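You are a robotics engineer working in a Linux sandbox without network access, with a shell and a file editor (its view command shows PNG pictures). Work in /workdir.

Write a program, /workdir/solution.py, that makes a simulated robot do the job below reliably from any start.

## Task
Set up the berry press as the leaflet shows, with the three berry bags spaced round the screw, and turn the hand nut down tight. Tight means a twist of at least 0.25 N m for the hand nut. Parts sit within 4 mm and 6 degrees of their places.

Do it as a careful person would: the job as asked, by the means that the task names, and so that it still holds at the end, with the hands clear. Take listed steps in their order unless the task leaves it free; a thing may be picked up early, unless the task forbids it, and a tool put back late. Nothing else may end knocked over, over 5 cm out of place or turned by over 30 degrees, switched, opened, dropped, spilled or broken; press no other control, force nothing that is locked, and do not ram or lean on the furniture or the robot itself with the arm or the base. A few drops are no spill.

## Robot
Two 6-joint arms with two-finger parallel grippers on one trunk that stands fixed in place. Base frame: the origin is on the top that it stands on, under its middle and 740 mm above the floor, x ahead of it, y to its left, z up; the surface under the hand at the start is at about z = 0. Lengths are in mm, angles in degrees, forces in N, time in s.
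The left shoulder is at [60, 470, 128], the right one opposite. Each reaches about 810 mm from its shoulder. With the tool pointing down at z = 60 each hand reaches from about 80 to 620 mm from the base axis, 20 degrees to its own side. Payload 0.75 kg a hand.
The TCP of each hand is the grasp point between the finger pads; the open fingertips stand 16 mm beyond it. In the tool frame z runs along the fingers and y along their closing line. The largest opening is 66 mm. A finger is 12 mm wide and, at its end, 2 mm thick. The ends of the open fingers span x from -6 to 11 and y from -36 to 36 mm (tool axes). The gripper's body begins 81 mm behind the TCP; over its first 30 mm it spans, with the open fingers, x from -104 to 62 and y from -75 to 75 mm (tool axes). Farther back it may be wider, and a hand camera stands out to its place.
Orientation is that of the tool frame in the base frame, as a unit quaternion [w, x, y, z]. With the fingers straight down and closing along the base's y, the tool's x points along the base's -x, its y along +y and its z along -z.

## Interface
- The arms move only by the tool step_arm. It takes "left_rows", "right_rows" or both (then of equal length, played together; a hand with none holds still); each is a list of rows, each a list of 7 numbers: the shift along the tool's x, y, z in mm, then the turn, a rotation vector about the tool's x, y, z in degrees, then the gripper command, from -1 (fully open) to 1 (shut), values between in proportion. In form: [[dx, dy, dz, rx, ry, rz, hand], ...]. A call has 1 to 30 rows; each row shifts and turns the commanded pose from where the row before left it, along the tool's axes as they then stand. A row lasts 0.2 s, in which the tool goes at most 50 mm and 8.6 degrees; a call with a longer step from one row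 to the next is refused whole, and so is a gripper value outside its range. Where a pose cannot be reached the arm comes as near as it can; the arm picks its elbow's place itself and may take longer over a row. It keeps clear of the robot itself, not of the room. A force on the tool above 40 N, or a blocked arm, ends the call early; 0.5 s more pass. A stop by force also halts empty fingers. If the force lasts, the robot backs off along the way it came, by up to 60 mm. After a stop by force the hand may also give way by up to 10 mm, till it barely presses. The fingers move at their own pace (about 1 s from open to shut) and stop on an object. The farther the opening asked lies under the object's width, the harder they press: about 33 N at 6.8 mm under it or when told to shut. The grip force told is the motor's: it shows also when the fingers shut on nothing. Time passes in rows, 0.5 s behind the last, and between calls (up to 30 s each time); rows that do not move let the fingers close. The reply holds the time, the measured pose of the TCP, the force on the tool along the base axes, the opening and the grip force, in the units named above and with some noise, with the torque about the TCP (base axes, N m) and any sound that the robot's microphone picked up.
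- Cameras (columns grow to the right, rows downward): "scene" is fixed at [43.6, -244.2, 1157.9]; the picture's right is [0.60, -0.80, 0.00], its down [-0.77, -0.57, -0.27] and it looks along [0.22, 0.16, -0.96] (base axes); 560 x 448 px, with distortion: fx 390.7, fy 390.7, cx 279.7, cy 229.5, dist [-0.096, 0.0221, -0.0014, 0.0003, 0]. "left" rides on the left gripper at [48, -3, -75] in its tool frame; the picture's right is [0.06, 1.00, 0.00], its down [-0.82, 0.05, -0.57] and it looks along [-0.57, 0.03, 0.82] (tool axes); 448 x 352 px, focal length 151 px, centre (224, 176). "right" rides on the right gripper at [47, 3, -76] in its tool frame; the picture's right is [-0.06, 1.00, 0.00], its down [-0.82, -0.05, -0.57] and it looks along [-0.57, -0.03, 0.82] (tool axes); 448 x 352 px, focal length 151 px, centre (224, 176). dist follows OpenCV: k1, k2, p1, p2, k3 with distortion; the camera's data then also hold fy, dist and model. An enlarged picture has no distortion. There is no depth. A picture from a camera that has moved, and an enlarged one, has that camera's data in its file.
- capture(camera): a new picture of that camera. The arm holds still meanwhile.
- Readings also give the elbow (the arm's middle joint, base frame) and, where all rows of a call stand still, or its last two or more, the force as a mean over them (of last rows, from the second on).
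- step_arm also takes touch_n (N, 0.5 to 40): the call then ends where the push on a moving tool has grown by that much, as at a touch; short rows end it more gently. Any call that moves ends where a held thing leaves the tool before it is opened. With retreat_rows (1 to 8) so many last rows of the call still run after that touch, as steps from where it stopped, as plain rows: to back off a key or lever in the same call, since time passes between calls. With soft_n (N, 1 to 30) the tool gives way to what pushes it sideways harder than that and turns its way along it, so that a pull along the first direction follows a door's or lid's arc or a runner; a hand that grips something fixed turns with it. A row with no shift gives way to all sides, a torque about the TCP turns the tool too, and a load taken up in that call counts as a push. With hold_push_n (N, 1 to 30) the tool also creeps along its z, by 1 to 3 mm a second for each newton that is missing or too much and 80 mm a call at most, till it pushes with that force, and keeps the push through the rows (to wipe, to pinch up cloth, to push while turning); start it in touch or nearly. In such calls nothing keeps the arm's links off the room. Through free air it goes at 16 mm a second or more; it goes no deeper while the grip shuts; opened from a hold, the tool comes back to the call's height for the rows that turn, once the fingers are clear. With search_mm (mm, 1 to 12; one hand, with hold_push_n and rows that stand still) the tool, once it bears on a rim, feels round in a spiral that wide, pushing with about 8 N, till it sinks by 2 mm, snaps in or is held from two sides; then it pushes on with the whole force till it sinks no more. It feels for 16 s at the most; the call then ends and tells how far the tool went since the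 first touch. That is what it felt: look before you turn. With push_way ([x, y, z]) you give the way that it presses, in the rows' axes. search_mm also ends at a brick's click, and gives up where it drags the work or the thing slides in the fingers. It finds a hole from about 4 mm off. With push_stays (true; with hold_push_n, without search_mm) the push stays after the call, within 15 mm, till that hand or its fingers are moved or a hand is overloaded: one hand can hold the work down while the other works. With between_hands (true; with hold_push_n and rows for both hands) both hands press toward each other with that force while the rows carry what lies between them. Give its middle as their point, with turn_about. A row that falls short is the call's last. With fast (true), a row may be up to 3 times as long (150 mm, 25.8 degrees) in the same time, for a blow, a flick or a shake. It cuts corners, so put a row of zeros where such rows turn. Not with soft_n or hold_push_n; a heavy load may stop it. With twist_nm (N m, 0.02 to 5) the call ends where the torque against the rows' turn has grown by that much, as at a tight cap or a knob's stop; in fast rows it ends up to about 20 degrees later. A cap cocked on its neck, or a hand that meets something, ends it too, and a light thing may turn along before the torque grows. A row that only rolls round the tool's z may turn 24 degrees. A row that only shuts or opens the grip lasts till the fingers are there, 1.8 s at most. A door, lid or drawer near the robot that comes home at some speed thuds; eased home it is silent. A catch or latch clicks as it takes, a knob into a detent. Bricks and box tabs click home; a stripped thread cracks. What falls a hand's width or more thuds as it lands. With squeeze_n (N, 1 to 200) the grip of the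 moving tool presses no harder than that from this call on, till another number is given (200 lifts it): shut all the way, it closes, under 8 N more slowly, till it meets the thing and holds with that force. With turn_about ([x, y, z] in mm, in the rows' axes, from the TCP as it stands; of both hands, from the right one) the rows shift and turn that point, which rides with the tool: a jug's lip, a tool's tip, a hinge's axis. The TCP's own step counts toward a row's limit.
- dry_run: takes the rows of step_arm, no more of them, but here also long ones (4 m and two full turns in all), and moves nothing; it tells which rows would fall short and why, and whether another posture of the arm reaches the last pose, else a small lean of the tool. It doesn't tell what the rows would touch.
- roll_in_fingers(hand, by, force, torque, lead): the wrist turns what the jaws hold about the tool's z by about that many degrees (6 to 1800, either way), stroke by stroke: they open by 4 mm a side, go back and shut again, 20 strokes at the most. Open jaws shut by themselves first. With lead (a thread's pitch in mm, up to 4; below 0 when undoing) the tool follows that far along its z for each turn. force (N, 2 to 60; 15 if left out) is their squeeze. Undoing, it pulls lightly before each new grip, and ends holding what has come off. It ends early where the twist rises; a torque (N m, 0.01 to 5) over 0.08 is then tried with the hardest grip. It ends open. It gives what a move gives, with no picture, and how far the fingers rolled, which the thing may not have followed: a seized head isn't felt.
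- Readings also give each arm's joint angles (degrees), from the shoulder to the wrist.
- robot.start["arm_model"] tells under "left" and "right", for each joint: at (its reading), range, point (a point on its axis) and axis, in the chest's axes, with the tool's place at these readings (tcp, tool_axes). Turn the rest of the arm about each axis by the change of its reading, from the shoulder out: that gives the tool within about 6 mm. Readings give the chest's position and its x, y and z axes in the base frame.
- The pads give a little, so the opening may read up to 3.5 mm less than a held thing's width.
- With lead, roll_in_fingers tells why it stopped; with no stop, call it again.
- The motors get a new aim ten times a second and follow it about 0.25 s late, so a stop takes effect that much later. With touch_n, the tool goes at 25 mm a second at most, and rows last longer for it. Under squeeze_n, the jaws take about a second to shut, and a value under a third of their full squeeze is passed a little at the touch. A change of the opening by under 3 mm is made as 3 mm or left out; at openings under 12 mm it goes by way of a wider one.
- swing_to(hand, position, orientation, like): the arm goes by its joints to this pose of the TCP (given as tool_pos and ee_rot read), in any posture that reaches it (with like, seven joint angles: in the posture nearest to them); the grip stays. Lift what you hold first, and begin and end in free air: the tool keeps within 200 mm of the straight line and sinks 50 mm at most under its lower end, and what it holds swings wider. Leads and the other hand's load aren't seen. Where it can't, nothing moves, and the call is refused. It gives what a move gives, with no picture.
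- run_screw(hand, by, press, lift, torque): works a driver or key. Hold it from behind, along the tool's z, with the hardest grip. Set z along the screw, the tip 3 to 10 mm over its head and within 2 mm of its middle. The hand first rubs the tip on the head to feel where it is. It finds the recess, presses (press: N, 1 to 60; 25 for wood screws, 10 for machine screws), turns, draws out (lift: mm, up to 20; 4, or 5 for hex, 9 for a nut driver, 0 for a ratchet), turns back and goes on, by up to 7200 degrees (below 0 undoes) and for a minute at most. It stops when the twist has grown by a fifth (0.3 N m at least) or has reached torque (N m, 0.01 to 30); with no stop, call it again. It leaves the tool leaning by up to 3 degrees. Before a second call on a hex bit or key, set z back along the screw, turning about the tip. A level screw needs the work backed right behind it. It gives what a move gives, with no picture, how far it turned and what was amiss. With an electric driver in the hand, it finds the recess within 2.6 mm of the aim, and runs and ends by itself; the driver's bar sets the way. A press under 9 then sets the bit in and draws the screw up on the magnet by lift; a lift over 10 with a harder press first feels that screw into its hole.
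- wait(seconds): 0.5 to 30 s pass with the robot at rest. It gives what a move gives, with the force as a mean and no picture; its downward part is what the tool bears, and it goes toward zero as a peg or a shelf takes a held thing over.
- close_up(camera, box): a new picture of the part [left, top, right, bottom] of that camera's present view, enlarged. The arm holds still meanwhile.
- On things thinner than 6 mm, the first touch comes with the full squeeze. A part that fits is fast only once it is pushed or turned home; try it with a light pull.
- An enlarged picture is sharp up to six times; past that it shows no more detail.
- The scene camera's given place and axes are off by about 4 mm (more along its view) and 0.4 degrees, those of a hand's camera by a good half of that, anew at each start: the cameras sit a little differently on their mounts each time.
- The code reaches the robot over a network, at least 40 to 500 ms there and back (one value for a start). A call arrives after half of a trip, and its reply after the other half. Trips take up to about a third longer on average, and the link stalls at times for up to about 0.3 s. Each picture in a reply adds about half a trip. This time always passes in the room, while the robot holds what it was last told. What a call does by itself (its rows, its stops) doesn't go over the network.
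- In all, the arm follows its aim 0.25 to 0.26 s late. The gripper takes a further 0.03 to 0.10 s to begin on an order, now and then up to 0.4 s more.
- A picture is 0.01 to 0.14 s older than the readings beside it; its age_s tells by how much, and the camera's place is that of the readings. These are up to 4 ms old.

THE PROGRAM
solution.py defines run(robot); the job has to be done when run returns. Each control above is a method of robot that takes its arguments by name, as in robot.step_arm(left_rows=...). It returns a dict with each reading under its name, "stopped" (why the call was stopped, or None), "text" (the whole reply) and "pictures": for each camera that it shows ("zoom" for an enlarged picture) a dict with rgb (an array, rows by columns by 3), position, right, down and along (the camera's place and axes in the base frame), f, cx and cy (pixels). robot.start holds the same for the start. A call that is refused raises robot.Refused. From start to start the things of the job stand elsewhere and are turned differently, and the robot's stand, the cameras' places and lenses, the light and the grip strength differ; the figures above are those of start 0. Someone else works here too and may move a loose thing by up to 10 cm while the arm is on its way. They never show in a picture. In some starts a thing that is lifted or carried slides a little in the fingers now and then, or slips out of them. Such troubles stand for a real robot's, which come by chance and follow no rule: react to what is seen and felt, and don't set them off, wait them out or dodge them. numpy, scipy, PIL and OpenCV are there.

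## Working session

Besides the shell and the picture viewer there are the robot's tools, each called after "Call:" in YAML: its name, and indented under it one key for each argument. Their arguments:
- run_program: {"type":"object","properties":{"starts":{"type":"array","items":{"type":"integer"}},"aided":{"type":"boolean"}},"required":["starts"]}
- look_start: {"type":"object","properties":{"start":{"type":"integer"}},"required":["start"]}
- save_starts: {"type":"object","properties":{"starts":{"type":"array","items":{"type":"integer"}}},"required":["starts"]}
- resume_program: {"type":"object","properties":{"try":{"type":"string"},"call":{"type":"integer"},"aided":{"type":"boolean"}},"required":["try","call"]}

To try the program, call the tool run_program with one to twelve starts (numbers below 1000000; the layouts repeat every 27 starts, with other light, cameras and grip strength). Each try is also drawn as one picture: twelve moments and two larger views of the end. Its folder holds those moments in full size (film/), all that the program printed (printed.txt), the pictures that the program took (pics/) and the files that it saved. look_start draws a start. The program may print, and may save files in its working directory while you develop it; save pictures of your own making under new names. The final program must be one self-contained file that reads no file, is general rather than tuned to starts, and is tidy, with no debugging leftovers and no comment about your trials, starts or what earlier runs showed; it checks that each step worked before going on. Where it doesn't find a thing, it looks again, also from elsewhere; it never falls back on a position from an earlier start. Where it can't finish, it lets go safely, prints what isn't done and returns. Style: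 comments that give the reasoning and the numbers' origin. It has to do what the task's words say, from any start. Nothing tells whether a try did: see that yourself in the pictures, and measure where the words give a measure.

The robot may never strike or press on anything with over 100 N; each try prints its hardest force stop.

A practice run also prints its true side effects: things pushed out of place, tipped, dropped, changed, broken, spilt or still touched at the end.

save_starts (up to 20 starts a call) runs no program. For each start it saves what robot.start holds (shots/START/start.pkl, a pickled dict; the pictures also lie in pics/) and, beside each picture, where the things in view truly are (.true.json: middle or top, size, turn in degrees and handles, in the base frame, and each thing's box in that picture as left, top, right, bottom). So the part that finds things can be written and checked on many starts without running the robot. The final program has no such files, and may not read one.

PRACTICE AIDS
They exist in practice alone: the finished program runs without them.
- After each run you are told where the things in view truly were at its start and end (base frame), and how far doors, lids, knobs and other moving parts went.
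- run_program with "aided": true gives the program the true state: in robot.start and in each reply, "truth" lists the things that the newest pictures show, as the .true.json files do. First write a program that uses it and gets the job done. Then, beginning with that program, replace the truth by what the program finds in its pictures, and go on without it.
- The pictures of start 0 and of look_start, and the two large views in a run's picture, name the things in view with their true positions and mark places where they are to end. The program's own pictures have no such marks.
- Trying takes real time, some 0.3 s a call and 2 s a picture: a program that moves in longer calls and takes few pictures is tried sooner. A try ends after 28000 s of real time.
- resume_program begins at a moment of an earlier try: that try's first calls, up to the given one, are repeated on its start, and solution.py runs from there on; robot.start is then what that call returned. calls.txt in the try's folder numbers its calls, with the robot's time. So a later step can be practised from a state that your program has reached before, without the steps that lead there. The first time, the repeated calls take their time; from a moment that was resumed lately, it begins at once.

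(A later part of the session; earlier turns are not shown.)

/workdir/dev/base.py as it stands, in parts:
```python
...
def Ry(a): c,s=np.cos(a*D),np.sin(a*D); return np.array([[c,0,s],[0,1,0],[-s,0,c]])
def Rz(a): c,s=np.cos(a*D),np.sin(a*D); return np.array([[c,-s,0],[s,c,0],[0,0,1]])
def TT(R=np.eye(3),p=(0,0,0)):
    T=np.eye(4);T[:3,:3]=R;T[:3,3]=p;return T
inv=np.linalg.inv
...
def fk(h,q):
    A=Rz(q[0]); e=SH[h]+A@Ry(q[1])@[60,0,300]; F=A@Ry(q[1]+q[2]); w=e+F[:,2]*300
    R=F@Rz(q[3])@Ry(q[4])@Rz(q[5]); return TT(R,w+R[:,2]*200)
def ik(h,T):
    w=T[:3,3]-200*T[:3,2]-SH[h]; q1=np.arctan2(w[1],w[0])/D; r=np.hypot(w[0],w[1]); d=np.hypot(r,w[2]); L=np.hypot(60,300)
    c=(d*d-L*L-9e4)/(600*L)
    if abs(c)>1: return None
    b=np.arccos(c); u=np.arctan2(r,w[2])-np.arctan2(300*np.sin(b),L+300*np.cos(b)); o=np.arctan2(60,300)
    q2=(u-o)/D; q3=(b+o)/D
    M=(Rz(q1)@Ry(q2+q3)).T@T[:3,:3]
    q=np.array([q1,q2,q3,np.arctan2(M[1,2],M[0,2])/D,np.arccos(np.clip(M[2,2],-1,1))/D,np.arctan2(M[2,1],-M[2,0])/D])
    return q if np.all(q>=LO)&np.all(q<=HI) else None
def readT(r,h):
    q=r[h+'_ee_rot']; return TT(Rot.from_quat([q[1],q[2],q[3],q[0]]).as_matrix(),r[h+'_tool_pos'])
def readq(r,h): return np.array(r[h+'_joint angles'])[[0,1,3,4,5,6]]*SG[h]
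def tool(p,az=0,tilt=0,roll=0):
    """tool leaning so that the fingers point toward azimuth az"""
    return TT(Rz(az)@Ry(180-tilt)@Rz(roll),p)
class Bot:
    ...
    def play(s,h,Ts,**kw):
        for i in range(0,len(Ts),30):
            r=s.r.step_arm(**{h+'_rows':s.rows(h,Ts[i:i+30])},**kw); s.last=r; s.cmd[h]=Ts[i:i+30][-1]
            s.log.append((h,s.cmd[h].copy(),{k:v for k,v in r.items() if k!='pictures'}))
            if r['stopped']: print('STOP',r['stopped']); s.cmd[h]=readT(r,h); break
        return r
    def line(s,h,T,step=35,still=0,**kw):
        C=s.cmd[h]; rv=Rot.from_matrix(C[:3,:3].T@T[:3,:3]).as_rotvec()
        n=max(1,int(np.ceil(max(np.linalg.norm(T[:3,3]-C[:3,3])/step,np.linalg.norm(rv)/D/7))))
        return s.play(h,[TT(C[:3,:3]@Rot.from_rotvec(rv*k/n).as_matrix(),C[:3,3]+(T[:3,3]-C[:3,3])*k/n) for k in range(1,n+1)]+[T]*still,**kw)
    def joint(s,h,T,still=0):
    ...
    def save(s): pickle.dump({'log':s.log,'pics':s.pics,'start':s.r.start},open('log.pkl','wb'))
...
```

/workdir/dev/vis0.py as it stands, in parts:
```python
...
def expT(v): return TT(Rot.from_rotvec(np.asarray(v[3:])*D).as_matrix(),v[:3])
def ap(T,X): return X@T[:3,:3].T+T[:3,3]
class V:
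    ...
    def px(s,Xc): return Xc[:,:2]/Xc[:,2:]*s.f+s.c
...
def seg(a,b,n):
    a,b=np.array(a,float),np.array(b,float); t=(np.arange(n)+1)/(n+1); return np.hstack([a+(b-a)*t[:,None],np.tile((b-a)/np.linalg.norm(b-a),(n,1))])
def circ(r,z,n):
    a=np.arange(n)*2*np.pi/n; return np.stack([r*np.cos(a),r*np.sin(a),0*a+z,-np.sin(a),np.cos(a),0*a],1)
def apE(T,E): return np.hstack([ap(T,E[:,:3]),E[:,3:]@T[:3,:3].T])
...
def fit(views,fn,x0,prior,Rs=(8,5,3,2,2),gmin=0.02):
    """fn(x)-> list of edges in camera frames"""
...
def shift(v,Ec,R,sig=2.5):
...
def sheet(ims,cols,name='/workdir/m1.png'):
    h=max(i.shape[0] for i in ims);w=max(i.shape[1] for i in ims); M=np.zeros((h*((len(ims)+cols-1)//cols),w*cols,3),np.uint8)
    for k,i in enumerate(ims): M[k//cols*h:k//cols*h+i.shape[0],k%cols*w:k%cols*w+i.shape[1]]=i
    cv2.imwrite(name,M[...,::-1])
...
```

Call:
run_program:
  starts: [1,16,6]
  aided: true

```text
start 1: the program ran to its end; ended at 390 s after 193 calls; force stops 0; side effects: none; picture: runs/008_start1/film.png
truly, at the start (base frame, mm): press pan middle [339.0, 1.0, 85.0], turned -90.0 degrees; drain plate middle [453.0, -380.0, 10.0], turned -4.0 degrees; berry bag middle [462.0, 475.0, 25.0], turned 123.0 degrees; berry bag middle [258.0, 254.0, 25.0], turned -110.0 degrees; berry bag middle [73.0, 215.0, 25.0], turned -111.0 degrees; stave middle [376.0, 441.0, 54.0], turned 160.0 degrees; stave middle [168.0, 190.0, 54.0], turned -101.0 degrees; stave middle [489.0, 361.0, 54.0], turned -84.0 degrees; stave middle [166.0, 142.0, 54.0], turned -2.0 degrees; stave middle [140.0, 84.0, 54.0], turned -53.0 degrees; stave middle [239.0, 472.0, 54.0], turned -155.0 degrees; stave middle [136.0, 257.0, 54.0], turned 125.0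 degrees; stave middle [469.0, 270.0, 54.0], turned 30.0 degrees; stave middle [249.0, 182.0, 54.0], turned 44.0 degrees; stave middle [69.0, 161.0, 54.0], turned -74.0 degrees; hoop middle [187.0, -246.0, 8.0], turned -137.0 degrees
truly, at the end (base frame, mm): press pan middle [339.0, 1.0, 85.0], turned -90.0 degrees; drain plate middle [453.0, -380.0, 10.0], turned -4.0 degrees; berry bag middle [462.0, 475.0, 25.0], turned 123.0 degrees; berry bag middle [258.0, 254.0, 25.0], turned -110.0 degrees; berry bag middle [73.0, 215.0, 25.0], turned -111.0 degrees; stave middle [376.0, 441.0, 54.0], turned 160.0 degrees; stave middle [168.0, 190.0, 54.0], turned -101.0 degrees; stave middle [489.0, 361.0, 54.0], turned -84.0 degrees; stave middle [166.0, 142.0, 54.0], turned -2.0 degrees; stave middle [140.0, 84.0, 54.0], turned -53.0 degrees; stave middle [239.0, 472.0, 54.0], turned -155.0 degrees; stave middle [136.0, 257.0, 54.0], turned 125.0 degrees; stave middle [469.0, 270.0, 54.0], turned 30.0 degrees; stave middle [249.0, 182.0, 54.0], turned 44.0 degrees; stave middle [69.0, 161.0, 54.0], turned -74.0 degrees; hoop middle [187.0, -246.0, 8.0], turned -137.0 degrees

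start 16: the program ran to its end; ended at 453 s after 198 calls; force stops 0; side effects: none; picture: runs/008_start16/film.png
truly, at the start (base frame, mm): press pan middle [330.0, 0.0, 85.0], turned -90.0 degrees; drain plate middle [615.0, -316.0, 10.0], turned -29.0 degrees; berry bag middle [129.0, 34.0, 25.0], turned -125.0 degrees; berry bag middle [216.0, 226.0, 25.0], turned -108.0 degrees; berry bag middle [259.0, 300.0, 25.0], turned 156.0 degrees; stave middle [196.0, 164.0, 54.0], turned 107.0 degrees; stave middle [228.0, 399.0, 54.0], turned 32.0 degrees; stave middle [198.0, 314.0, 54.0], turned -137.0 degrees; stave middle [488.0, 230.0, 54.0], turned -100.0 degrees; stave middle [275.0, 168.0, 54.0], turned 138.0 degrees; stave middle [486.0, 115.0, 54.0], turned -83.0 degrees; stave middle [289.0, 404.0, 54.0], turned -116.0 degrees; stave middle [365.0, 487.0, 54.0], turned -88.0 degrees; stave middle [484.0, 4.0, 54.0], turned 58.0 degrees; stave middle [510.0, 331.0, 54.0], turned 142.0 degrees; hoop middle [215.0, -339.0, 8.0], turned -75.0 degrees
truly, at the end (base frame, mm): press pan middle [330.0, 0.0, 85.0], turned -90.0 degrees; drain plate middle [615.0, -316.0, 10.0], turned -29.0 degrees; berry bag middle [129.0, 34.0, 25.0], turned -125.0 degrees; berry bag middle [216.0, 226.0, 25.0], turned -108.0 degrees; berry bag middle [259.0, 300.0, 25.0], turned 156.0 degrees; stave middle [196.0, 164.0, 54.0], turned 107.0 degrees; stave middle [228.0, 399.0, 54.0], turned 32.0 degrees; stave middle [198.0, 314.0, 54.0], turned -137.0 degrees; stave middle [488.0, 230.0, 54.0], turned -100.0 degrees; stave middle [275.0, 168.0, 54.0], turned 138.0 degrees; stave middle [486.0, 115.0, 54.0], turned -83.0 degrees; stave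 middle [289.0, 404.0, 54.0], turned -116.0 degrees; stave middle [365.0, 487.0, 54.0], turned -88.0 degrees; stave middle [484.0, 4.0, 54.0], turned 58.0 degrees; stave middle [510.0, 331.0, 54.0], turned 142.0 degrees; hoop middle [215.0, -339.0, 8.0], turned -75.0 degrees

start 6: the program ran to its end; ended at 410 s after 198 calls; force stops 0; side effects: none; picture: runs/008_start6/film.png
truly, at the start (base frame, mm): press pan middle [330.0, 0.0, 85.0], turned -90.0 degrees; drain plate middle [505.0, -362.0, 10.0], turned 75.0 degrees; berry bag middle [216.0, 210.0, 25.0], turned 86.0 degrees; berry bag middle [274.0, 334.0, 25.0], turned 9.0 degrees; berry bag middle [72.0, 72.0, 25.0], turned 156.0 degrees; stave middle [221.0, 150.0, 54.0], turned -123.0 degrees; stave middle [440.0, 418.0, 54.0], turned -153.0 degrees; stave middle [269.0, 391.0, 54.0], turned 108.0 degrees; stave middle [167.0, 348.0, 54.0], turned -135.0 degrees; stave middle [336.0, 466.0, 54.0], turned -116.0 degrees; stave middle [490.0, 273.0, 54.0], turned -99.0 degrees; stave middle [482.0, 157.0, 54.0], turned -93.0 degrees; stave middle [489.0, 232.0, 54.0], turned -97.0 degrees; stave middle [265.0, 465.0, 54.0], turned 76.0 degrees; hoop middle [255.0, -385.0, 8.0], turned -113.0 degrees; ram middle [435.0, -178.0, 28.0], turned -93.0 degrees
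truly, at the end (base frame, mm): press pan middle [330.0, 0.0, 85.0], turned -90.0 degrees; drain plate middle [505.0, -362.0, 10.0], turned 75.0 degrees; berry bag middle [216.0, 210.0, 25.0], turned 86.0 degrees; berry bag middle [274.0, 334.0, 25.0], turned 9.0 degrees; berry bag middle [72.0, 72.0, 25.0], turned 156.0 degrees; stave middle [221.0, 150.0, 54.0], turned -123.0 degrees; stave middle [483.0, 39.0, 54.0], turned 98.0 degrees; stave middle [440.0, 418.0, 54.0], turned -153.0 degrees; stave middle [269.0, 391.0, 54.0], turned 108.0 degrees; stave middle [167.0, 348.0, 54.0], turned -135.0 degrees; stave middle [336.0, 466.0, 54.0], turned -116.0 degrees; stave middle [490.0, 273.0, 54.0], turned -99.0 degrees; stave middle [482.0, 157.0, 54.0], turned -93.0 degrees; stave middle [489.0, 232.0, 54.0], turned -97.0 degrees; stave middle [265.0, 465.0, 54.0], turned 76.0 degrees; hoop middle [255.0, -385.0, 8.0], turned -113.0 degrees
```

```bash
cd /workdir/dev; cat > m_cal.py <<'EOF'
from vis0 import *
import sys
np.set_printoptions(precision=2,suppress=True,linewidth=170)
ri,ro,l,h,rp,hr,rr,rt=59.9,74.36,33.5,46.1,82.05,42,98.9,6.1; c=[(ri,-l/2,h),(ro,-l/2,h),(ro,l/2,h),(ri,l/2,h)]
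S=np.vstack([seg(c[i],c[(i+1)%4],n) for i,n in enumerate((3,6,3,6))])
E=np.vstack([apE(TT(Rz(36*k)),S) for k in range(10)]+[circ(rp,h,30),circ(104,hr,40),circ(rr,hr,30),circ(rt,170,24)])
for st in (1,16,6):
    L=pickle.load(open(f'../runs/008_start{st}/log.pkl','rb'))
    t=[t for t in L['start']['truth'] if t['name']=='press pan'][0]
    P=TT(Rz(180),(t['centre'][0]+10,t['centre'][1],0)); out=[]
    for i,p in enumerate(L['pics']):
        v=V(p); C0=inv(v.T)@P; best=None
        for yaw in (0,-4,4):
            C=C0@TT(Rz(yaw)); C=shift(v,apE(C,E),90)@C
            for Rs in((12,8,5),(5,3,2,2)):
                x,q,sd=fit([v],lambda x:[apE(C@expT(x),E)],np.zeros(6),[10,10,10,3,3,3],Rs=Rs); C=C@expT(x)
            if best is None or q>best[0]: best=(q,C,sd)
            if q>0.75: break
        q,C,sd=best
        out.append(dict(h=p['cam'],q=q,sd=sd,C=C,Tread=v.T,read=p['read'],P=P))
    print(st,np.round([o['q'] for o in out],2))
    pickle.dump((out,L['log'],{k:v for k,v in L['start'].items() if k!='pictures'}),open(f'cal{st}.pkl','wb'))
EOF
time python3 m_cal.py
```

```text
1 [0.89 0.95 0.91 0.81 0.67 0.93 0.92 0.89 0.9  0.82 0.88 0.79 0.88 0.87 0.84 0.81 0.72 0.91 0.33 0.83 0.78 0.51 0.81 0.88 0.71 0.88 0.77 0.91 0.67 0.92 0.87 0.88 0.88
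 0.84 0.84 0.93 0.81 0.87 0.9  0.67 0.89 0.88 0.92 0.58 0.93 0.76 0.9  0.78 0.86 0.9  0.71 0.86 0.92 0.86 0.69 0.92 0.92 0.93 0.85 0.93 0.87 0.93 0.85 0.72 0.71 0.84
 0.89 0.89 0.88 0.92 0.38 0.92 0.88 0.86 0.85 0.89 0.89 0.88 0.81 0.9  0.9  0.47 0.92 0.76 0.94 0.83 0.79 0.88 0.88 0.88 0.72]
16 [0.91 0.95 0.9  0.87 0.74 0.94 0.93 0.89 0.92 0.84 0.89 0.84 0.88 0.88 0.84 0.78 0.79 0.91 0.67 0.76 0.7  0.85 0.92 0.78 0.75 0.71 0.94 0.89 0.59 0.93 0.92 0.89 0.92
 0.9  0.91 0.82 0.92 0.85 0.73 0.9  0.88 0.86 0.88 0.89 0.92 0.74 0.91 0.87 0.83 0.89 0.93 0.9  0.87 0.93 0.91 0.89 0.91 0.87 0.88 0.93 0.9  0.69 0.89 0.7  0.73 0.82
 0.88 0.9  0.93 0.81 0.94 0.89 0.86 0.94 0.75 0.93 0.88 0.9  0.8  0.93 0.91 0.89 0.9  0.8  0.93 0.84 0.88 0.95 0.91 0.93 0.71]
6 [0.88 0.97 0.92 0.68 0.63 0.93 0.92 0.89 0.88 0.37 0.87 0.76 0.87 0.88 0.59 0.8  0.81 0.63 0.38 0.93 0.63 0.86 0.91 0.71 0.79 0.69 0.93 0.94 0.63 0.92 0.93 0.9  0.85
 0.92 0.88 0.89 0.48 0.46 0.77 0.94 0.87 0.9  0.8  0.77 0.88 0.73 0.65 0.83 0.93 0.91 0.77 0.75 0.85 0.9  0.9  0.89 0.93 0.68 0.87 0.85 0.89 0.83 0.92 0.91 0.65 0.84
 0.9  0.88 0.69 0.92 0.8  0.93 0.74 0.86 0.91 0.88 0.88 0.73 0.84 0.88 0.95 0.92 0.91 0.88 0.92 0.9  0.91 0.77 0.9  0.87 0.88]
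real	0m46.273s
user	0m42.260s
sys	0m1.900s
```

```bash
cd /workdir/dev; cat > m_cal2.py <<'EOF'
from vis0 import *
np.set_printoptions(precision=2,suppress=True,linewidth=170)
def jac(h,q):
    T=fk(h,q); J=[]
    for e in np.eye(6):
        U=fk(h,q+1e-4*e); J.append(np.r_[(U[:3,3]-T[:3,3])/1e-4/D/1000,Rot.from_matrix(U[:3,:3]@T[:3,:3].T).as_rotvec()/1e-4/D])
    return np.array(J).T
def grav(q):
    # lever arms (m) of lumped masses about each joint
    def U(q):
        A=Rz(q[0]); e=A@Ry(q[1])@[60,0,300]; F=A@Ry(q[1]+q[2]); w=e+F[:,2]*300; R=F@Rz(q[3])@Ry(q[4])@Rz(q[5])
        return np.array([e[2],w[2]-e[2],R[2,2]*200,R[2,0]*200])/300
    return np.array([-(U(q+1e-3*e)-U(q))/1e-3/D for e in np.eye(6)])  # 6 x 4
for st in (1,16,6):
    out,log,start=pickle.load(open(f'cal{st}.pkl','rb'))
    for h in ('left','right'):
        O=[o for o in out if o['h']==h and o['q']>0.7]
        lg=[l for l in log if l[0]==h]
        for o in O:
            o['Tr']=readT(o['read'],h); o['q6']=ik(h,o['Tr']); o['X']=inv(o['Tr'])@o['Tread']; o['G']=grav(o['q6'])
            k=[i for i,l in enumerate(lg) if l[2]['time_s']==o['read']['time_s']][0]
            j=k-1
            while j>0 and abs(readq(lg[j][2],h)-o['q6']).max()<1: j-=1
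            o['dir']=np.sign(o['q6']-readq(lg[j][2],h)); o['lag']=o['q6']-ik(h,lg[k][1])
        def res(x,mode):
            r=[]
            for o in O:
                G=o['G']; q=o['q6']+x[:6]
                if mode>=1:
                    q=q+np.array([0,x[15]*G[1,0]+x[16]*G[1,1]+x[17]*G[1,2],x[18]*G[2,1]+x[19]*G[2,2],x[20]*G[3,2],x[21]*G[4,2]+x[22]*G[4,3],x[23]*G[5,3]])
                if mode>=2: q=q+x[24:30]*o['dir']
                if mode>=3: q=q+x[30:33]*0+np.array([0,0,0,x[30]*np.tanh(20*G[3,2]),x[31]*np.tanh(20*G[4,2]),x[32]*np.tanh(20*G[5,3])])
                C=fk(h,q)@o['X']@expT(x[6:12]); Pp=o['P']@expT([x[12],x[13],0,0,0,x[14]])
                Tt=Pp@inv(o['C']); Xi=inv(o['X']); A=Tt@Xi; B=C@Xi
                r.append(np.r_[A[:3,3]-B[:3,3],Rot.from_matrix(A[:3,:3]@B[:3,:3].T).as_rotvec()/D*3])
            return np.r_[np.ravel(r),x*0.05]
        r=res(np.zeros(33),0)[:-33].reshape(-1,6); print(st,h,len(O),'raw rms',np.sqrt((r**2).mean(0))/[1,1,1,3,3,3])
        for mode in (0,1,2,3):
            s=least_squares(res,np.zeros(33),args=(mode,),loss='soft_l1',max_nfev=12); r=s.fun[:-33].reshape(-1,6)
            print('   ',mode,np.sqrt((r**2).mean(0))/[1,1,1,3,3,3], s.x[:6],s.x[6:15] if mode==3 else '')
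        print('      ',s.x[15:24],s.x[24:30],s.x[30:])
        Lg=np.array([o['lag'] for o in O]); Dr=np.array([o['dir'] for o in O])
        print('   lag*dir mean',(Lg*Dr).mean(0),'sd',(Lg*Dr).std(0),'mean lag',Lg.mean(0))
EOF
time python3 m_cal2.py
```

```text
Traceback (most recent call last):
  File "/workdir/dev/m_cal2.py", line 20, in <module>
    o['Tr']=readT(o['read'],h); o['q6']=ik(h,o['Tr']); o['X']=inv(o['Tr'])@o['Tread']; o['G']=grav(o['q6'])
                                                                                              ~~~~^^^^^^^^^
  File "/workdir/dev/m_cal2.py", line 13, in grav
    return np.array([-(U(q+1e-3*e)-U(q))/1e-3/D for e in np.eye(6)])  # 6 x 4
                         ~^~~~~~~
TypeError: unsupported operand type(s) for +: 'NoneType' and 'float'

real	0m0.845s
user	0m0.558s
sys	0m0.104s
```

```bash
cd /workdir/dev; sed -i 's/return q if np.all(q>=LO)&np.all(q<=HI) else None/return q if np.all(q>=LO-slack)\&np.all(q<=HI+slack) else None/; s/^def ik(h,T):/def ik(h,T,slack=0):/' base.py; sed -i "s/ik(h,o\['Tr'\])/ik(h,o['Tr'],99)/; s/ik(h,lg\[k\]\[1\])/ik(h,lg[k][1],99)/" m_cal2.py; time python3 m_cal2.py
```

```text
1 left 39 raw rms [3.25 3.76 1.83 1.38 1.64 2.48]
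    0 [0.33 0.38 0.57 0.11 0.1  0.09] [-0.02 -0.04 -0.01  1.07  1.3   3.19] 
    1 [0.31 0.35 0.5  0.1  0.09 0.07] [ 0.   -0.43  0.1   1.02  1.37 -0.92] 
    2 [0.3  0.35 0.5  0.09 0.09 0.07] [-0.   -0.46  0.23  1.02  1.38 -0.36] Traceback (most recent call last):
  File "/workdir/dev/m_cal2.py", line 39, in <module>
    s=least_squares(res,np.zeros(33),args=(mode,),loss='soft_l1',max_nfev=12); r=s.fun[:-33].reshape(-1,6)
    return func(*args, **kwargs)
    vector_fun = VectorFunction(
        fun_wrapped,
    ...<6 lines>...
        workers=workers
    )
    self._update_fun()
    ~~~~~~~~~~~~~~~~^^
    self.f = self.fun_wrapped(xp_copy(self.x))
             ~~~~~~~~~~~~~~~~^^^^^^^^^^^^^^^^^
    return np.atleast_1d(self.fun(x))
                         ~~~~~~~~^^^
    return self.f(x, *self.args, **self.kwargs)
           ~~~~~~^^^^^^^^^^^^^^^^^^^^^^^^^^^^^^
  File "/workdir/dev/m_cal2.py", line 32, in res
    if mode>=3: q=q+x[30:33]*0+np.array([0,0,0,x[30]*np.tanh(20*G[3,2]),x[31]*np.tanh(20*G[4,2]),x[32]*np.tanh(20*G[5,3])])
                  ~^~~~~~~~~~~
ValueError: operands could not be broadcast together with shapes (6,) (3,) 

real	0m7.640s
user	0m7.084s
sys	0m0.092s
```

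```bash
cd /workdir/dev; sed -i 's/q=q+x\[30:33\]\*0+/q=q+/' m_cal2.py; time python3 m_cal2.py
```

```text
1 left 39 raw rms [3.25 3.76 1.83 1.38 1.64 2.48]
    0 [0.33 0.38 0.57 0.11 0.1  0.09] [-0.02 -0.04 -0.01  1.07  1.3   3.19] 
    1 [0.31 0.35 0.5  0.1  0.09 0.07] [ 0.   -0.43  0.1   1.02  1.37 -0.92] 
    2 [0.3  0.35 0.5  0.09 0.09 0.07] [-0.   -0.46  0.23  1.02  1.38 -0.36] 
    3 [0.29 0.35 0.5  0.09 0.09 0.07] [-0.   -0.41  0.12  1.01  1.38 -0.87] [-2.82 -0.86 -0.06 -0.13  1.49 -2.1   1.37 -2.06  0.8 ]
       [-0.03  0.4  -0.07 -0.21 -0.05  0.62  0.32  0.01 -0.22] [-0.01  0.02  0.03 -0.02  0.01 -0.01] [-0.07 -0.05  0.08]
   lag*dir mean [ 0.08 -0.47 -0.33  0.09 -0.06 -0.09] sd [0.61 0.67 0.63 0.45 0.54 0.65] mean lag [-0.12  0.26  0.3   0.37 -0.03 -0.39]
1 right 42 raw rms [5.59 8.41 2.27 1.88 1.48 5.77]
    0 [0.54 0.32 1.01 0.19 0.21 0.06] [ 1.23  0.44 -0.16 -0.64 -2.45 -1.07] 
    1 [0.54 0.41 0.92 0.12 0.12 0.07] [ 1.15  0.4   1.39 -0.77 -2.54  3.87] 
    2 [0.5  0.4  0.9  0.12 0.13 0.07] [ 1.16  0.09  2.06 -0.75 -2.53  3.61] 
    3 [0.5  0.39 0.9  0.12 0.13 0.07] [ 1.14  0.16  1.94 -0.75 -2.53  3.49] [ 0.46  1.85  0.66  0.11 -1.01  1.64 -3.24 -4.31  1.43]
       [-0.01  0.38 -0.2  -2.16  0.79 -0.83 -1.25 -0.04  0.07] [ 0.02 -0.01  0.01  0.05 -0.04 -0.03] [-0.    0.08 -0.02]
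   lag*dir mean [-0.08 -0.76 -0.38  0.12 -0.24 -0.36] sd [0.57 0.85 0.35 0.92 0.31 0.56] mean lag [ 0.45  0.73 -0.   -0.89  0.07  0.48]
16 left 43 raw rms [2.05 2.07 1.54 0.47 0.73 1.5 ]
    0 [0.34 0.27 0.67 0.17 0.12 0.1 ] [-0.1  -0.29  0.12  0.27 -0.14 -6.28] 
    1 [0.32 0.24 0.57 0.12 0.11 0.08] [-0.03 -0.27 -0.69  0.17  0.01 -5.34] 
    2 [0.32 0.25 0.56 0.12 0.11 0.08] [-0.02 -0.49 -0.38  0.17  0.   -4.93] 
    3 [0.33 0.25 0.56 0.11 0.11 0.08] [-0.02 -0.45 -0.43  0.16  0.01 -4.89] [ 4.2   1.59  2.51  0.1  -3.98  5.03 -0.43  0.59  0.06]
       [-0.04  0.19 -0.23  0.43 -0.15  0.9  -0.12  0.01 -0.2 ] [-0.    0.01  0.   -0.02 -0.02 -0.  ] [-0.06  0.04  0.05]
   lag*dir mean [-0.03 -0.83 -0.34 -0.06 -0.17 -0.35] sd [0.39 0.62 0.68 0.37 0.38 0.47] mean lag [-0.02  0.28  0.48  0.22 -0.19 -0.25]
16 right 44 raw rms [1.7  6.81 6.96 1.16 1.62 0.64]
    0 [0.47 0.4  0.91 0.17 0.12 0.11] [-1.02 -0.44  0.22  1.93  0.88 11.96] 
    1 [0.47 0.39 0.87 0.17 0.11 0.09] [-1.   -0.24 -1.91  1.97  0.99  7.87] 
    2 [0.47 0.39 0.85 0.16 0.12 0.09] [-1.03 -0.37 -1.9   1.96  0.99 10.12] 
    3 [0.47 0.38 0.85 0.16 0.11 0.08] [-1.01 -0.47 -1.7   1.95  0.98  7.85] [-7.46  0.78 -4.63 -0.27  4.7  -6.94 -0.16 -1.09 -0.55]
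       [-0.05  0.13 -0.31  1.83  0.16  0.31 -0.62  0.07 -0.19] [-0.    0.   -0.02 -0.04 -0.02  0.  ] [-0.08  0.08  0.05]
   lag*dir mean [-0.01 -0.72 -0.3   0.1  -0.25 -0.26] sd [0.55 0.53 0.58 0.5  0.44 0.52] mean lag [-0.39  0.21 -0.03  0.32  0.35 -0.33]
6 left 34 raw rms [ 4.31 10.66  5.26  2.04  4.93  1.52]
    0 [0.6  0.77 1.09 0.22 0.21 0.14] [ 2.68 -0.5   0.46 -4.14  3.19  3.68] 
    1 [0.53 0.66 0.87 0.17 0.17 0.13] [ 2.67 -0.4   0.32 -4.25  3.27  9.29] 
    2 [0.5  0.67 0.87 0.18 0.15 0.12] [ 2.71 -1.1   0.98 -4.25  3.24  3.18] 
    3 [0.5  0.63 0.86 0.17 0.15 0.12] [ 2.71 -1.32  1.48 -4.26  3.23  8.57] [-7.98  0.91 -0.3  -0.19  5.56 -8.11  2.94 -3.89  1.37]
       [-0.16  0.83  0.18 -0.94 -1.38  0.96 -0.61  0.02  0.4 ] [-0.02 -0.01 -0.04 -0.03 -0.06 -0.08] [-0.01  0.19 -0.08]
   lag*dir mean [ 0.02 -0.69 -0.36 -0.03 -0.27 -0.23] sd [0.45 0.65 0.65 0.45 0.43 0.55] mean lag [-0.11  0.18  0.38  0.29 -0.09 -0.4 ]
6 right 41 raw rms [0.93 2.71 0.69 0.54 0.33 0.63]
    0 [0.31 0.3  0.41 0.08 0.12 0.08] [ 0.18  0.21 -0.2  -0.01 -0.59  1.67] 
    1 [0.3  0.33 0.41 0.06 0.1  0.09] [ 0.19  0.11 -0.04 -0.03 -0.6   1.22] 
    2 [0.31 0.32 0.4  0.06 0.09 0.08] [ 0.19  0.22 -0.19 -0.03 -0.6   0.78] 
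    3 [0.3  0.31 0.4  0.06 0.08 0.08] [ 0.2   0.21 -0.16 -0.03 -0.61  0.44] [-0.18  0.38  0.26 -0.26 -0.14  0.03 -0.56 -0.91  0.23]
       [-0.03  0.05 -0.11 -0.07  0.22 -0.5  -0.35 -0.02 -0.59] [-0.   -0.01 -0.   -0.    0.   -0.04] [0.07 0.04 0.13]
   lag*dir mean [-0.05 -0.6  -0.14  0.01 -0.12 -0.23] sd [0.32 0.6  0.91 0.28 0.58 0.34] mean lag [-0.05  0.16 -0.03 -0.06  0.23 -0.04]
real	0m57.487s
user	0m53.204s
sys	0m0.175s
```

```bash
cd /workdir
cat > solution.py <<'EOF'
import sys; sys.path.insert(0,'/workdir/dev')
from base import *
def run(robot):
    b=Bot(robot); rng=np.random.default_rng(1)
    for h,s in(('left',1),('right',-1)):
      for p,tilt in(((300,s*300,280),0),((350,s*50,230),10),((200,s*330,230),0)):
        T=tool(p,-40*s,tilt,0); q=Rot.from_matrix(T[:3,:3]).as_quat()
        b.joint(h,T)
        r=robot.swing_to(hand=h,position=list(p),orientation=[q[3],*q[:3]]); b.cmd[h]=T; b.last=r
        b.log.append((h,T,{k:v for k,v in r.items() if k!='pictures'}))
        q0=ik(h,T)
        for i in range(22):
            q=q0+rng.normal(size=6)*rng.choice([0.4,1,2.5])
            b.joint(h,fk(h,q),still=int(rng.choice([0,2])))
            if i%4==0: b.play(h,[b.cmd[h]]*5)
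      b.joint(h,tool((300,s*480,280),0,0,0))
    b.save()
EOF
cat > dev/m_lag.py <<'EOF'
from base import *
import sys
np.set_printoptions(precision=2,suppress=True,linewidth=170)
import matplotlib
EOF
```

```text
(no output)
```

Call:
run_program:
  starts: [6]

```text
start 6: the program ran to its end; ended at 219 s after 182 calls; force stops 0; side effects: none; picture: runs/009_start6/film.png
truly, at the start (base frame, mm): press pan middle [330.0, 0.0, 85.0], turned -90.0 degrees; drain plate middle [505.0, -362.0, 10.0], turned 75.0 degrees; berry bag middle [216.0, 210.0, 25.0], turned 86.0 degrees; berry bag middle [274.0, 334.0, 25.0], turned 9.0 degrees; berry bag middle [72.0, 72.0, 25.0], turned 156.0 degrees; stave middle [221.0, 150.0, 54.0], turned -123.0 degrees; stave middle [440.0, 418.0, 54.0], turned -153.0 degrees; stave middle [269.0, 391.0, 54.0], turned 108.0 degrees; stave middle [167.0, 348.0, 54.0], turned -135.0 degrees; stave middle [336.0, 466.0, 54.0], turned -116.0 degrees; stave middle [490.0, 273.0, 54.0], turned -99.0 degrees; stave middle [482.0, 157.0, 54.0], turned -93.0 degrees; stave middle [489.0, 232.0, 54.0], turned -97.0 degrees; stave middle [265.0, 465.0, 54.0], turned 76.0 degrees; hoop middle [255.0, -385.0, 8.0], turned -113.0 degrees; ram middle [435.0, -178.0, 28.0], turned -93.0 degrees
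truly, at the end (base frame, mm): press pan middle [330.0, 0.0, 85.0], turned -90.0 degrees; drain plate middle [505.0, -362.0, 10.0], turned 75.0 degrees; berry bag middle [216.0, 210.0, 25.0], turned 86.0 degrees; berry bag middle [274.0, 334.0, 25.0], turned 9.0 degrees; berry bag middle [72.0, 72.0, 25.0], turned 156.0 degrees; stave middle [221.0, 150.0, 54.0], turned -123.0 degrees; stave middle [483.0, 39.0, 54.0], turned 98.0 degrees; stave middle [440.0, 418.0, 54.0], turned -153.0 degrees; stave middle [269.0, 391.0, 54.0], turned 108.0 degrees; stave middle [167.0, 348.0, 54.0], turned -135.0 degrees; stave middle [336.0, 466.0, 54.0], turned -116.0 degrees; stave middle [490.0, 273.0, 54.0], turned -99.0 degrees; stave middle [482.0, 157.0, 54.0], turned -93.0 degrees; stave middle [489.0, 232.0, 54.0], turned -97.0 degrees; stave middle [265.0, 465.0, 54.0], turned 76.0 degrees; hoop middle [255.0, -385.0, 8.0], turned -113.0 degrees
```

```bash
cd /workdir; R=$(ls -d runs/* | tail -1); cat > dev/m_lag.py <<'EOF'
from base import *
import sys,cv2
np.set_printoptions(precision=2,suppress=True,linewidth=170)
L=pickle.load(open(sys.argv[1]+'/log.pkl','rb'))['log']
im=np.full((600,1800,3),255,np.uint8)
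for k,h in enumerate(('left','right')):
    lg=[l for l in L if l[0]==h]
    C=np.array([ik(h,l[1],99) for l in lg]); Q=np.array([ik(h,readT(l[2],h),99) for l in lg]); t=np.array([l[2]['time_s'] for l in lg])
    for j in range(6):
        o=np.array([150+300*j,150+300*k]); cv2.line(im,tuple(o-[140,0]),tuple(o+[140,0]),(0,0,0)); cv2.line(im,tuple(o-[0,140]),tuple(o+[0,140]),(0,0,0))
        for d in(-1,-.5,.5,1): cv2.line(im,tuple(o+[-140,int(d*100)]),tuple(o+[140,int(d*100)]),(200,200,200))
        for i in range(2,len(lg)):
            same=abs(C[i]-C[i-1]).max()<1e-6
            x=np.clip(C[i,j]-Q[i-1,j],-3.4,3.4); y=C[i,j]-Q[i,j]
            cv2.circle(im,(int(o[0]+x*40),int(o[1]-y*100)),2,(0,160,0) if same else [(255,0,0),(0,0,255),(255,0,255)][min(2,i*3//len(lg))],-1)
cv2.imwrite('/workdir/m1.png',im)
EOF
cd dev; python3 m_lag.py ../$R
```

```text
(no output)
```

View /workdir/m1.png

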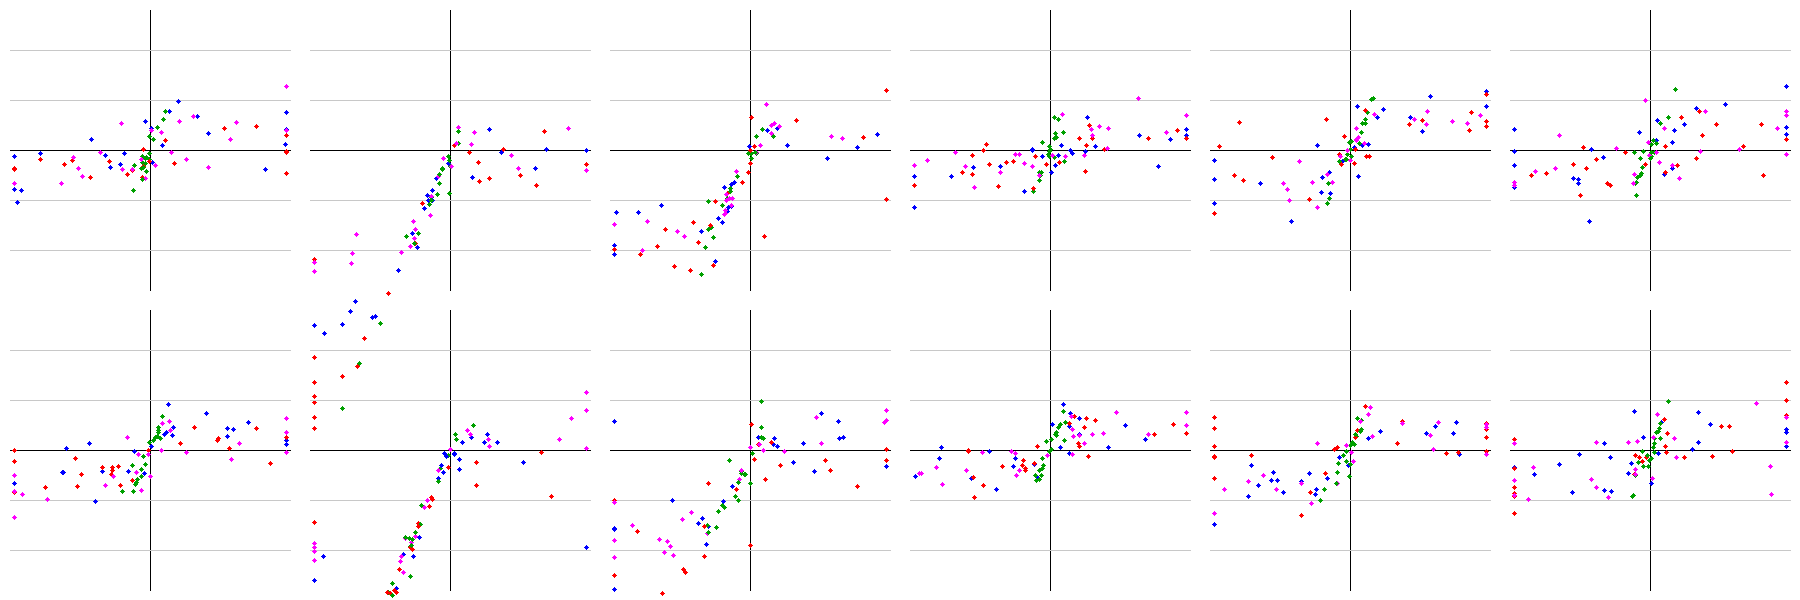

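```bash
cd /workdir/dev; cat > m_lag2.py <<'EOF'
from base import *
import sys,cv2
np.set_printoptions(precision=2,suppress=True,linewidth=170)
L=pickle.load(open(sys.argv[1]+'/log.pkl','rb'))['log']
def lev(q):
    A=np.eye(3); e=Ry(q[1])@[60,0,300]; F=Ry(q[1]+q[2]); R=F@Rz(q[3])@Ry(q[4]); return np.array([e[0]/300,F[0,2],R[0,2]])
for k,h in enumerate(('left','right')):
    lg=[l for l in L if l[0]==h]
    C=np.array([ik(h,l[1],99) for l in lg]); Q=np.array([ik(h,readT(l[2],h),99) for l in lg]); Q2=np.array([readq(l[2],h) for l in lg])
    print(h,'ik vs read',(Q-Q2).mean(0),(Q-Q2).std(0))
    for j in range(6):
        for s in(-1,1):
            I=[i for i in range(2,len(lg)) if s*(Q[i,j]-Q[i-1,j])>0.4]
            A=np.array([[1,lev(Q[i])[0]] for i in I]); y=(C-Q)[I,j]; x=np.linalg.lstsq(A,y,rcond=None)[0]
            print(' j',j+1,s,len(I),'mean %.2f sd %.2f'%(y.mean(),y.std()),x,'%.2f'%(y-A@x).std())
    for i in range(3,30): print(C[i]-Q[i-1],C[i]-Q[i],Q[i]-Q[i-1],np.array(lg[i][2][h+'_wrist_force']),round(lg[i][2]['time_s']-lg[i-1][2]['time_s'],1)) if k==0 else 0
EOF
python3 m_lag2.py ../runs/009_start6
```

```text
left ik vs read [ 0.   -0.1   0.08  0.01 -0.02 -0.04] [0.06 0.05 0.07 0.06 0.06 0.06]
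 j 1 -1 27 mean -0.14 sd 0.18 [-0.14 -0.07] 0.18
 j 1 1 23 mean 0.12 sd 0.21 [ 0.13 -0.08] 0.21
 j 2 -1 18 mean -1.78 sd 0.61 [-1.6  -1.44] 0.16
 j 2 1 22 mean -0.09 sd 0.19 [-0.05 -0.19] 0.17
 j 3 -1 18 mean -0.83 sd 0.18 [-0.81 -0.12] 0.17
 j 3 1 14 mean 0.04 sd 0.34 [ 0.08 -0.51] 0.28
 j 4 -1 26 mean -0.17 sd 0.14 [-0.16 -0.05] 0.14
 j 4 1 30 mean 0.10 sd 0.15 [ 0.11 -0.08] 0.15
 j 5 -1 20 mean -0.25 sd 0.27 [-0.28  0.15] 0.26
 j 5 1 22 mean 0.28 sd 0.20 [ 0.29 -0.07] 0.20
 j 6 -1 28 mean -0.15 sd 0.24 [-0.13 -0.16] 0.23
 j 6 1 30 mean 0.12 sd 0.24 [ 0.12 -0.04] 0.24
[-0.12 -0.46 -0.56  0.01  0.32 -0.25] [-0.13 -0.48 -0.48  0.01  0.27 -0.26] [ 0.01  0.02 -0.08  0.    0.06  0.01] [-2.4 -0.1 -4.1] 1.6
[ 0.31 -0.44 -0.32  0.56  0.45 -1.17] [ 0.05 -0.51 -0.26 -0.04  0.06 -0.07] [ 0.27  0.06 -0.06  0.6   0.39 -1.1 ] [ 0.1  1.  -0.5] 1.2
[-0.73 -0.63 -0.54 -0.18 -0.8   0.56] [-0.14 -0.59 -0.57 -0.06  0.05  0.08] [-0.59 -0.04  0.03 -0.12 -0.85  0.48] [-0.7  0.2 -0.9] 1.2
[-0.64  2.41  1.93 -6.72 -4.36 -0.26] [-0.04  0.01 -0.09 -0.58 -0.1   0.18] [-0.6   2.4   2.02 -6.15 -4.26 -0.44] [ 1.5 -0.2  4.3] 0.8
[ 1.19 -2.68  2.69  3.42  3.67  5.72] [ 0.34 -1.75  0.02  0.15  0.58  0.63] [ 0.85 -0.94  2.67  3.27  3.09  5.09] [ 7.6 -5.6  3.5] 1.2
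[ 0.34 -1.75  0.02  0.15  0.58  0.63] [ 0.31 -1.74 -0.03  0.17  0.52  0.6 ] [ 0.03 -0.01  0.05 -0.02  0.07  0.03] [ 6.2 -5.2  2.6] 1.6
[ 0.04 -2.49 -5.99  3.02  1.51 -4.99] [ 0.21 -1.62 -0.95  0.11  0.33  0.2 ] [-0.17 -0.87 -5.04  2.91  1.18 -5.19] [-0.3 -0.6 -6.2] 1.4
[-0.12 -2.36 -0.39  0.14  0.32  0.19] [ 0.28 -1.52 -0.32 -0.16  0.05  0.3 ] [-0.41 -0.84 -0.07  0.3   0.28 -0.11] [ 4.8 -2.7  1.5] 1.2
[ 0.71 -0.44 -0.55  0.04 -0.19  1.15] [ 0.48 -0.4  -0.61 -0.22 -0.12  0.42] [ 0.23 -0.04  0.06  0.26 -0.07  0.74] [-2.6  1.1 -2.5] 1.2
[ 0.49 -0.54 -0.78 -0.64  0.1   0.17] [ 0.38 -0.5  -0.69 -0.42  0.03  0.09] [ 0.11 -0.04 -0.1  -0.22  0.08  0.08] [-5.6  3.8 -6.7] 1.2
[ 0.38 -0.5  -0.69 -0.42  0.03  0.09] [ 0.39 -0.54 -0.55 -0.42 -0.07  0.1 ] [-0.    0.04 -0.14  0.    0.1  -0.  ] [-3.5  3.4 -5.7] 1.7
[-2.75 -0.03 -1.22  0.29  1.81 -4.13] [-0.04 -0.13 -0.82  0.05  0.18 -0.02] [-2.71  0.1  -0.4   0.25  1.63 -4.12] [-4.9  4.7 -7.3] 0.8
[ 3.96 -0.93 -0.46  0.21 -1.46  5.  ] [ 0.2  -0.84 -0.34 -0.06 -0.71  0.23] [ 3.76 -0.09 -0.12  0.27 -0.75  4.78] [-4.4  1.3 -4.7] 1.2
[-4.73 -0.81 -0.65  1.13 -0.48 -4.75] [-0.06 -0.98 -0.38  0.04 -0.44 -0.15] [-4.67  0.17 -0.27  1.09 -0.04 -4.6 ] [-2.5  3.3 -4.7] 1.2
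[ 5.85  0.99 -0.86 -1.9   0.19  5.1 ] [ 0.38  0.21 -1.12 -0.18  0.43  0.16] [ 5.47  0.79  0.26 -1.73 -0.24  4.94] [-5.7  4.2 -5.5] 0.8
[ 0.38  0.21 -1.12 -0.18  0.43  0.16] [ 0.1   0.06 -0.98  0.07  0.37  0.06] [ 0.28  0.14 -0.14 -0.25  0.06  0.1 ] [-5.2  3.  -4.8] 1.6
[-1.47 -1.87 -0.02  2.71 -6.37 -1.46] [ 0.11 -1.67  0.04 -0.17 -0.3   0.  ] [-1.58 -0.21 -0.06  2.88 -6.07 -1.46] [ 7.3 -4.7  5.8] 0.9
[-1.11 -1.3   0.43 -2.46  5.28  0.62] [-0.06 -1.21  0.19 -0.26  0.43  0.2 ] [-1.05 -0.09  0.23 -2.2   4.85  0.42] [ 6.4 -3.3  3.9] 0.8
[ 1.47 -3.53 -3.33  3.78  0.2  -1.79] [ 0.17 -1.75 -0.62  0.21 -0.26 -0.3 ] [ 1.3  -1.78 -2.71  3.57  0.46 -1.49] [-1.2 -1.1 -5. ] 1.0
[-0.98  1.29  3.2  -4.16 -0.7   1.89] [-0.18 -0.02  0.16 -0.26 -0.27  0.46] [-0.81  1.31  3.04 -3.9  -0.43  1.43] [ 1.7 -0.6  4.6] 1.1
[-0.18 -0.02  0.16 -0.26 -0.27  0.46] [-0.06 -0.1  -0.03 -0.23 -0.11  0.32] [-0.11  0.08  0.19 -0.03 -0.16  0.14] [ 1.  -0.3  4. ] 1.6
[ 0.39 -0.35 -0.68 -1.23  0.85  0.87] [ 0.09 -0.29 -0.72 -0.16  0.41  0.25] [ 0.3  -0.06  0.04 -1.07  0.44  0.62] [-4.   1.5 -4.8] 0.8
[-3.3   0.57 -2.21 -0.44 -0.71  0.56] [-0.52 -0.28 -0.56 -0.01 -0.43 -0.18] [-2.78  0.85 -1.65 -0.43 -0.28  0.75] [-6.3  4.9 -5.8] 1.2
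[ 2.88 -1.93  0.7   0.94 -0.51 -1.51] [-0.19 -1.68  0.22  0.32 -0.23 -0.72] [ 3.07 -0.25  0.48  0.62 -0.28 -0.79] [ 6.6 -5.1  6.4] 0.8
[-3.2   2.14  0.93  0.51  2.   -1.78] [-0.4  -0.18  0.04 -0.    0.54 -0.33] [-2.8   2.32  0.89  0.51  1.47 -1.45] [-0.2 -0.1  2.9] 1.2
[-0.4  -0.18  0.04 -0.    0.54 -0.33] [-0.41 -0.19 -0.03  0.03  0.51 -0.33] [ 0.    0.01  0.07 -0.03  0.03 -0.  ] [-0.1  0.4  1.9] 1.6
[ 3.39 -3.13 -2.8   2.25 -2.25 -1.92] [ 0.06 -1.83 -0.62  0.14 -0.34 -0.28] [ 3.33 -1.3  -2.18  2.11 -1.91 -1.64] [ 0.7 -1.4 -3.9] 1.2
right ik vs read [ 0.01 -0.1   0.08 -0.01 -0.01  0.05] [0.05 0.06 0.08 0.06 0.07 0.07]
 j 1 -1 27 mean -0.25 sd 0.18 [-0.27  0.14] 0.17
 j 1 1 22 mean 0.12 sd 0.12 [ 0.12 -0.02] 0.12
 j 2 -1 11 mean -1.41 sd 0.59 [-1.41 -1.35] 0.24
 j 2 1 18 mean -0.02 sd 0.34 [ 0.02 -0.63] 0.23
 j 3 -1 26 mean -0.79 sd 0.37 [-0.81  0.17] 0.36
 j 3 1 26 mean -0.00 sd 0.28 [ 0.04 -0.48] 0.21
 j 4 -1 29 mean -0.18 sd 0.13 [-0.18  0.  ] 0.13
 j 4 1 26 mean 0.16 sd 0.12 [ 0.16 -0.02] 0.12
 j 5 -1 29 mean -0.28 sd 0.24 [-0.3   0.18] 0.23
 j 5 1 23 mean 0.15 sd 0.12 [ 0.15 -0.09] 0.11
 j 6 -1 27 mean -0.21 sd 0.24 [-0.22 -0.15] 0.24
 j 6 1 23 mean 0.14 sd 0.24 [0.11 0.16] 0.23
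```

```bash
cd /workdir/dev; cat > m_grip.py <<'EOF'
from vis0 import *
L=pickle.load(open('../runs/007_start12/log.pkl','rb'))
def true(h,T):
    off={'left':np.array([-0.8,-0.4,0.5,1.8,-0.5,-0.4]),'right':np.array([0.57,0,0,-2.55,-0.1,1.07])}[h]
    return fk(h,ik(h,T,99)+off)
ims=[]
for i,ax in((0,0),(2,0),(1,1),(4,1)):
    p=L['pics'][i]; v=V(p); Tr=readT(p['read'],'right'); C=true('right',Tr)@inv(Tr)@v.T; G=true('left',readT(p['read'],'left'))
    s=2.0; a,z=np.meshgrid(np.arange(-130,100,1/s),np.arange(-190,40,1/s)); X=np.zeros(a.shape+(3,)); X[...,ax]=a; X[...,2]=z
    u=v.px(ap(inv(C)@G,X.reshape(-1,3))).reshape(a.shape+(2,)).astype(np.float32)
    im=cv2.remap(v.rgb,u[...,0],u[...,1],cv2.INTER_CUBIC); im=(255*(im/255.)**0.6).astype(np.uint8)
    for k in range(-120,100,20): cv2.line(im,(int((k+130)*s),0),(int((k+130)*s),999),(0,200,0) if k else (255,0,0)); cv2.putText(im,str(k),(int((k+130)*s),455),0,0.35,(0,0,255))
    for k in range(-180,40,20): cv2.line(im,(0,int((k+190)*s)),(999,int((k+190)*s)),(0,200,0) if k else (255,0,0)); cv2.putText(im,str(k),(0,int((k+190)*s)),0,0.35,(0,0,255))
    ims.append(im)
sheet(ims,4)
EOF
python3 m_grip.py
```

```text
(no output)
```

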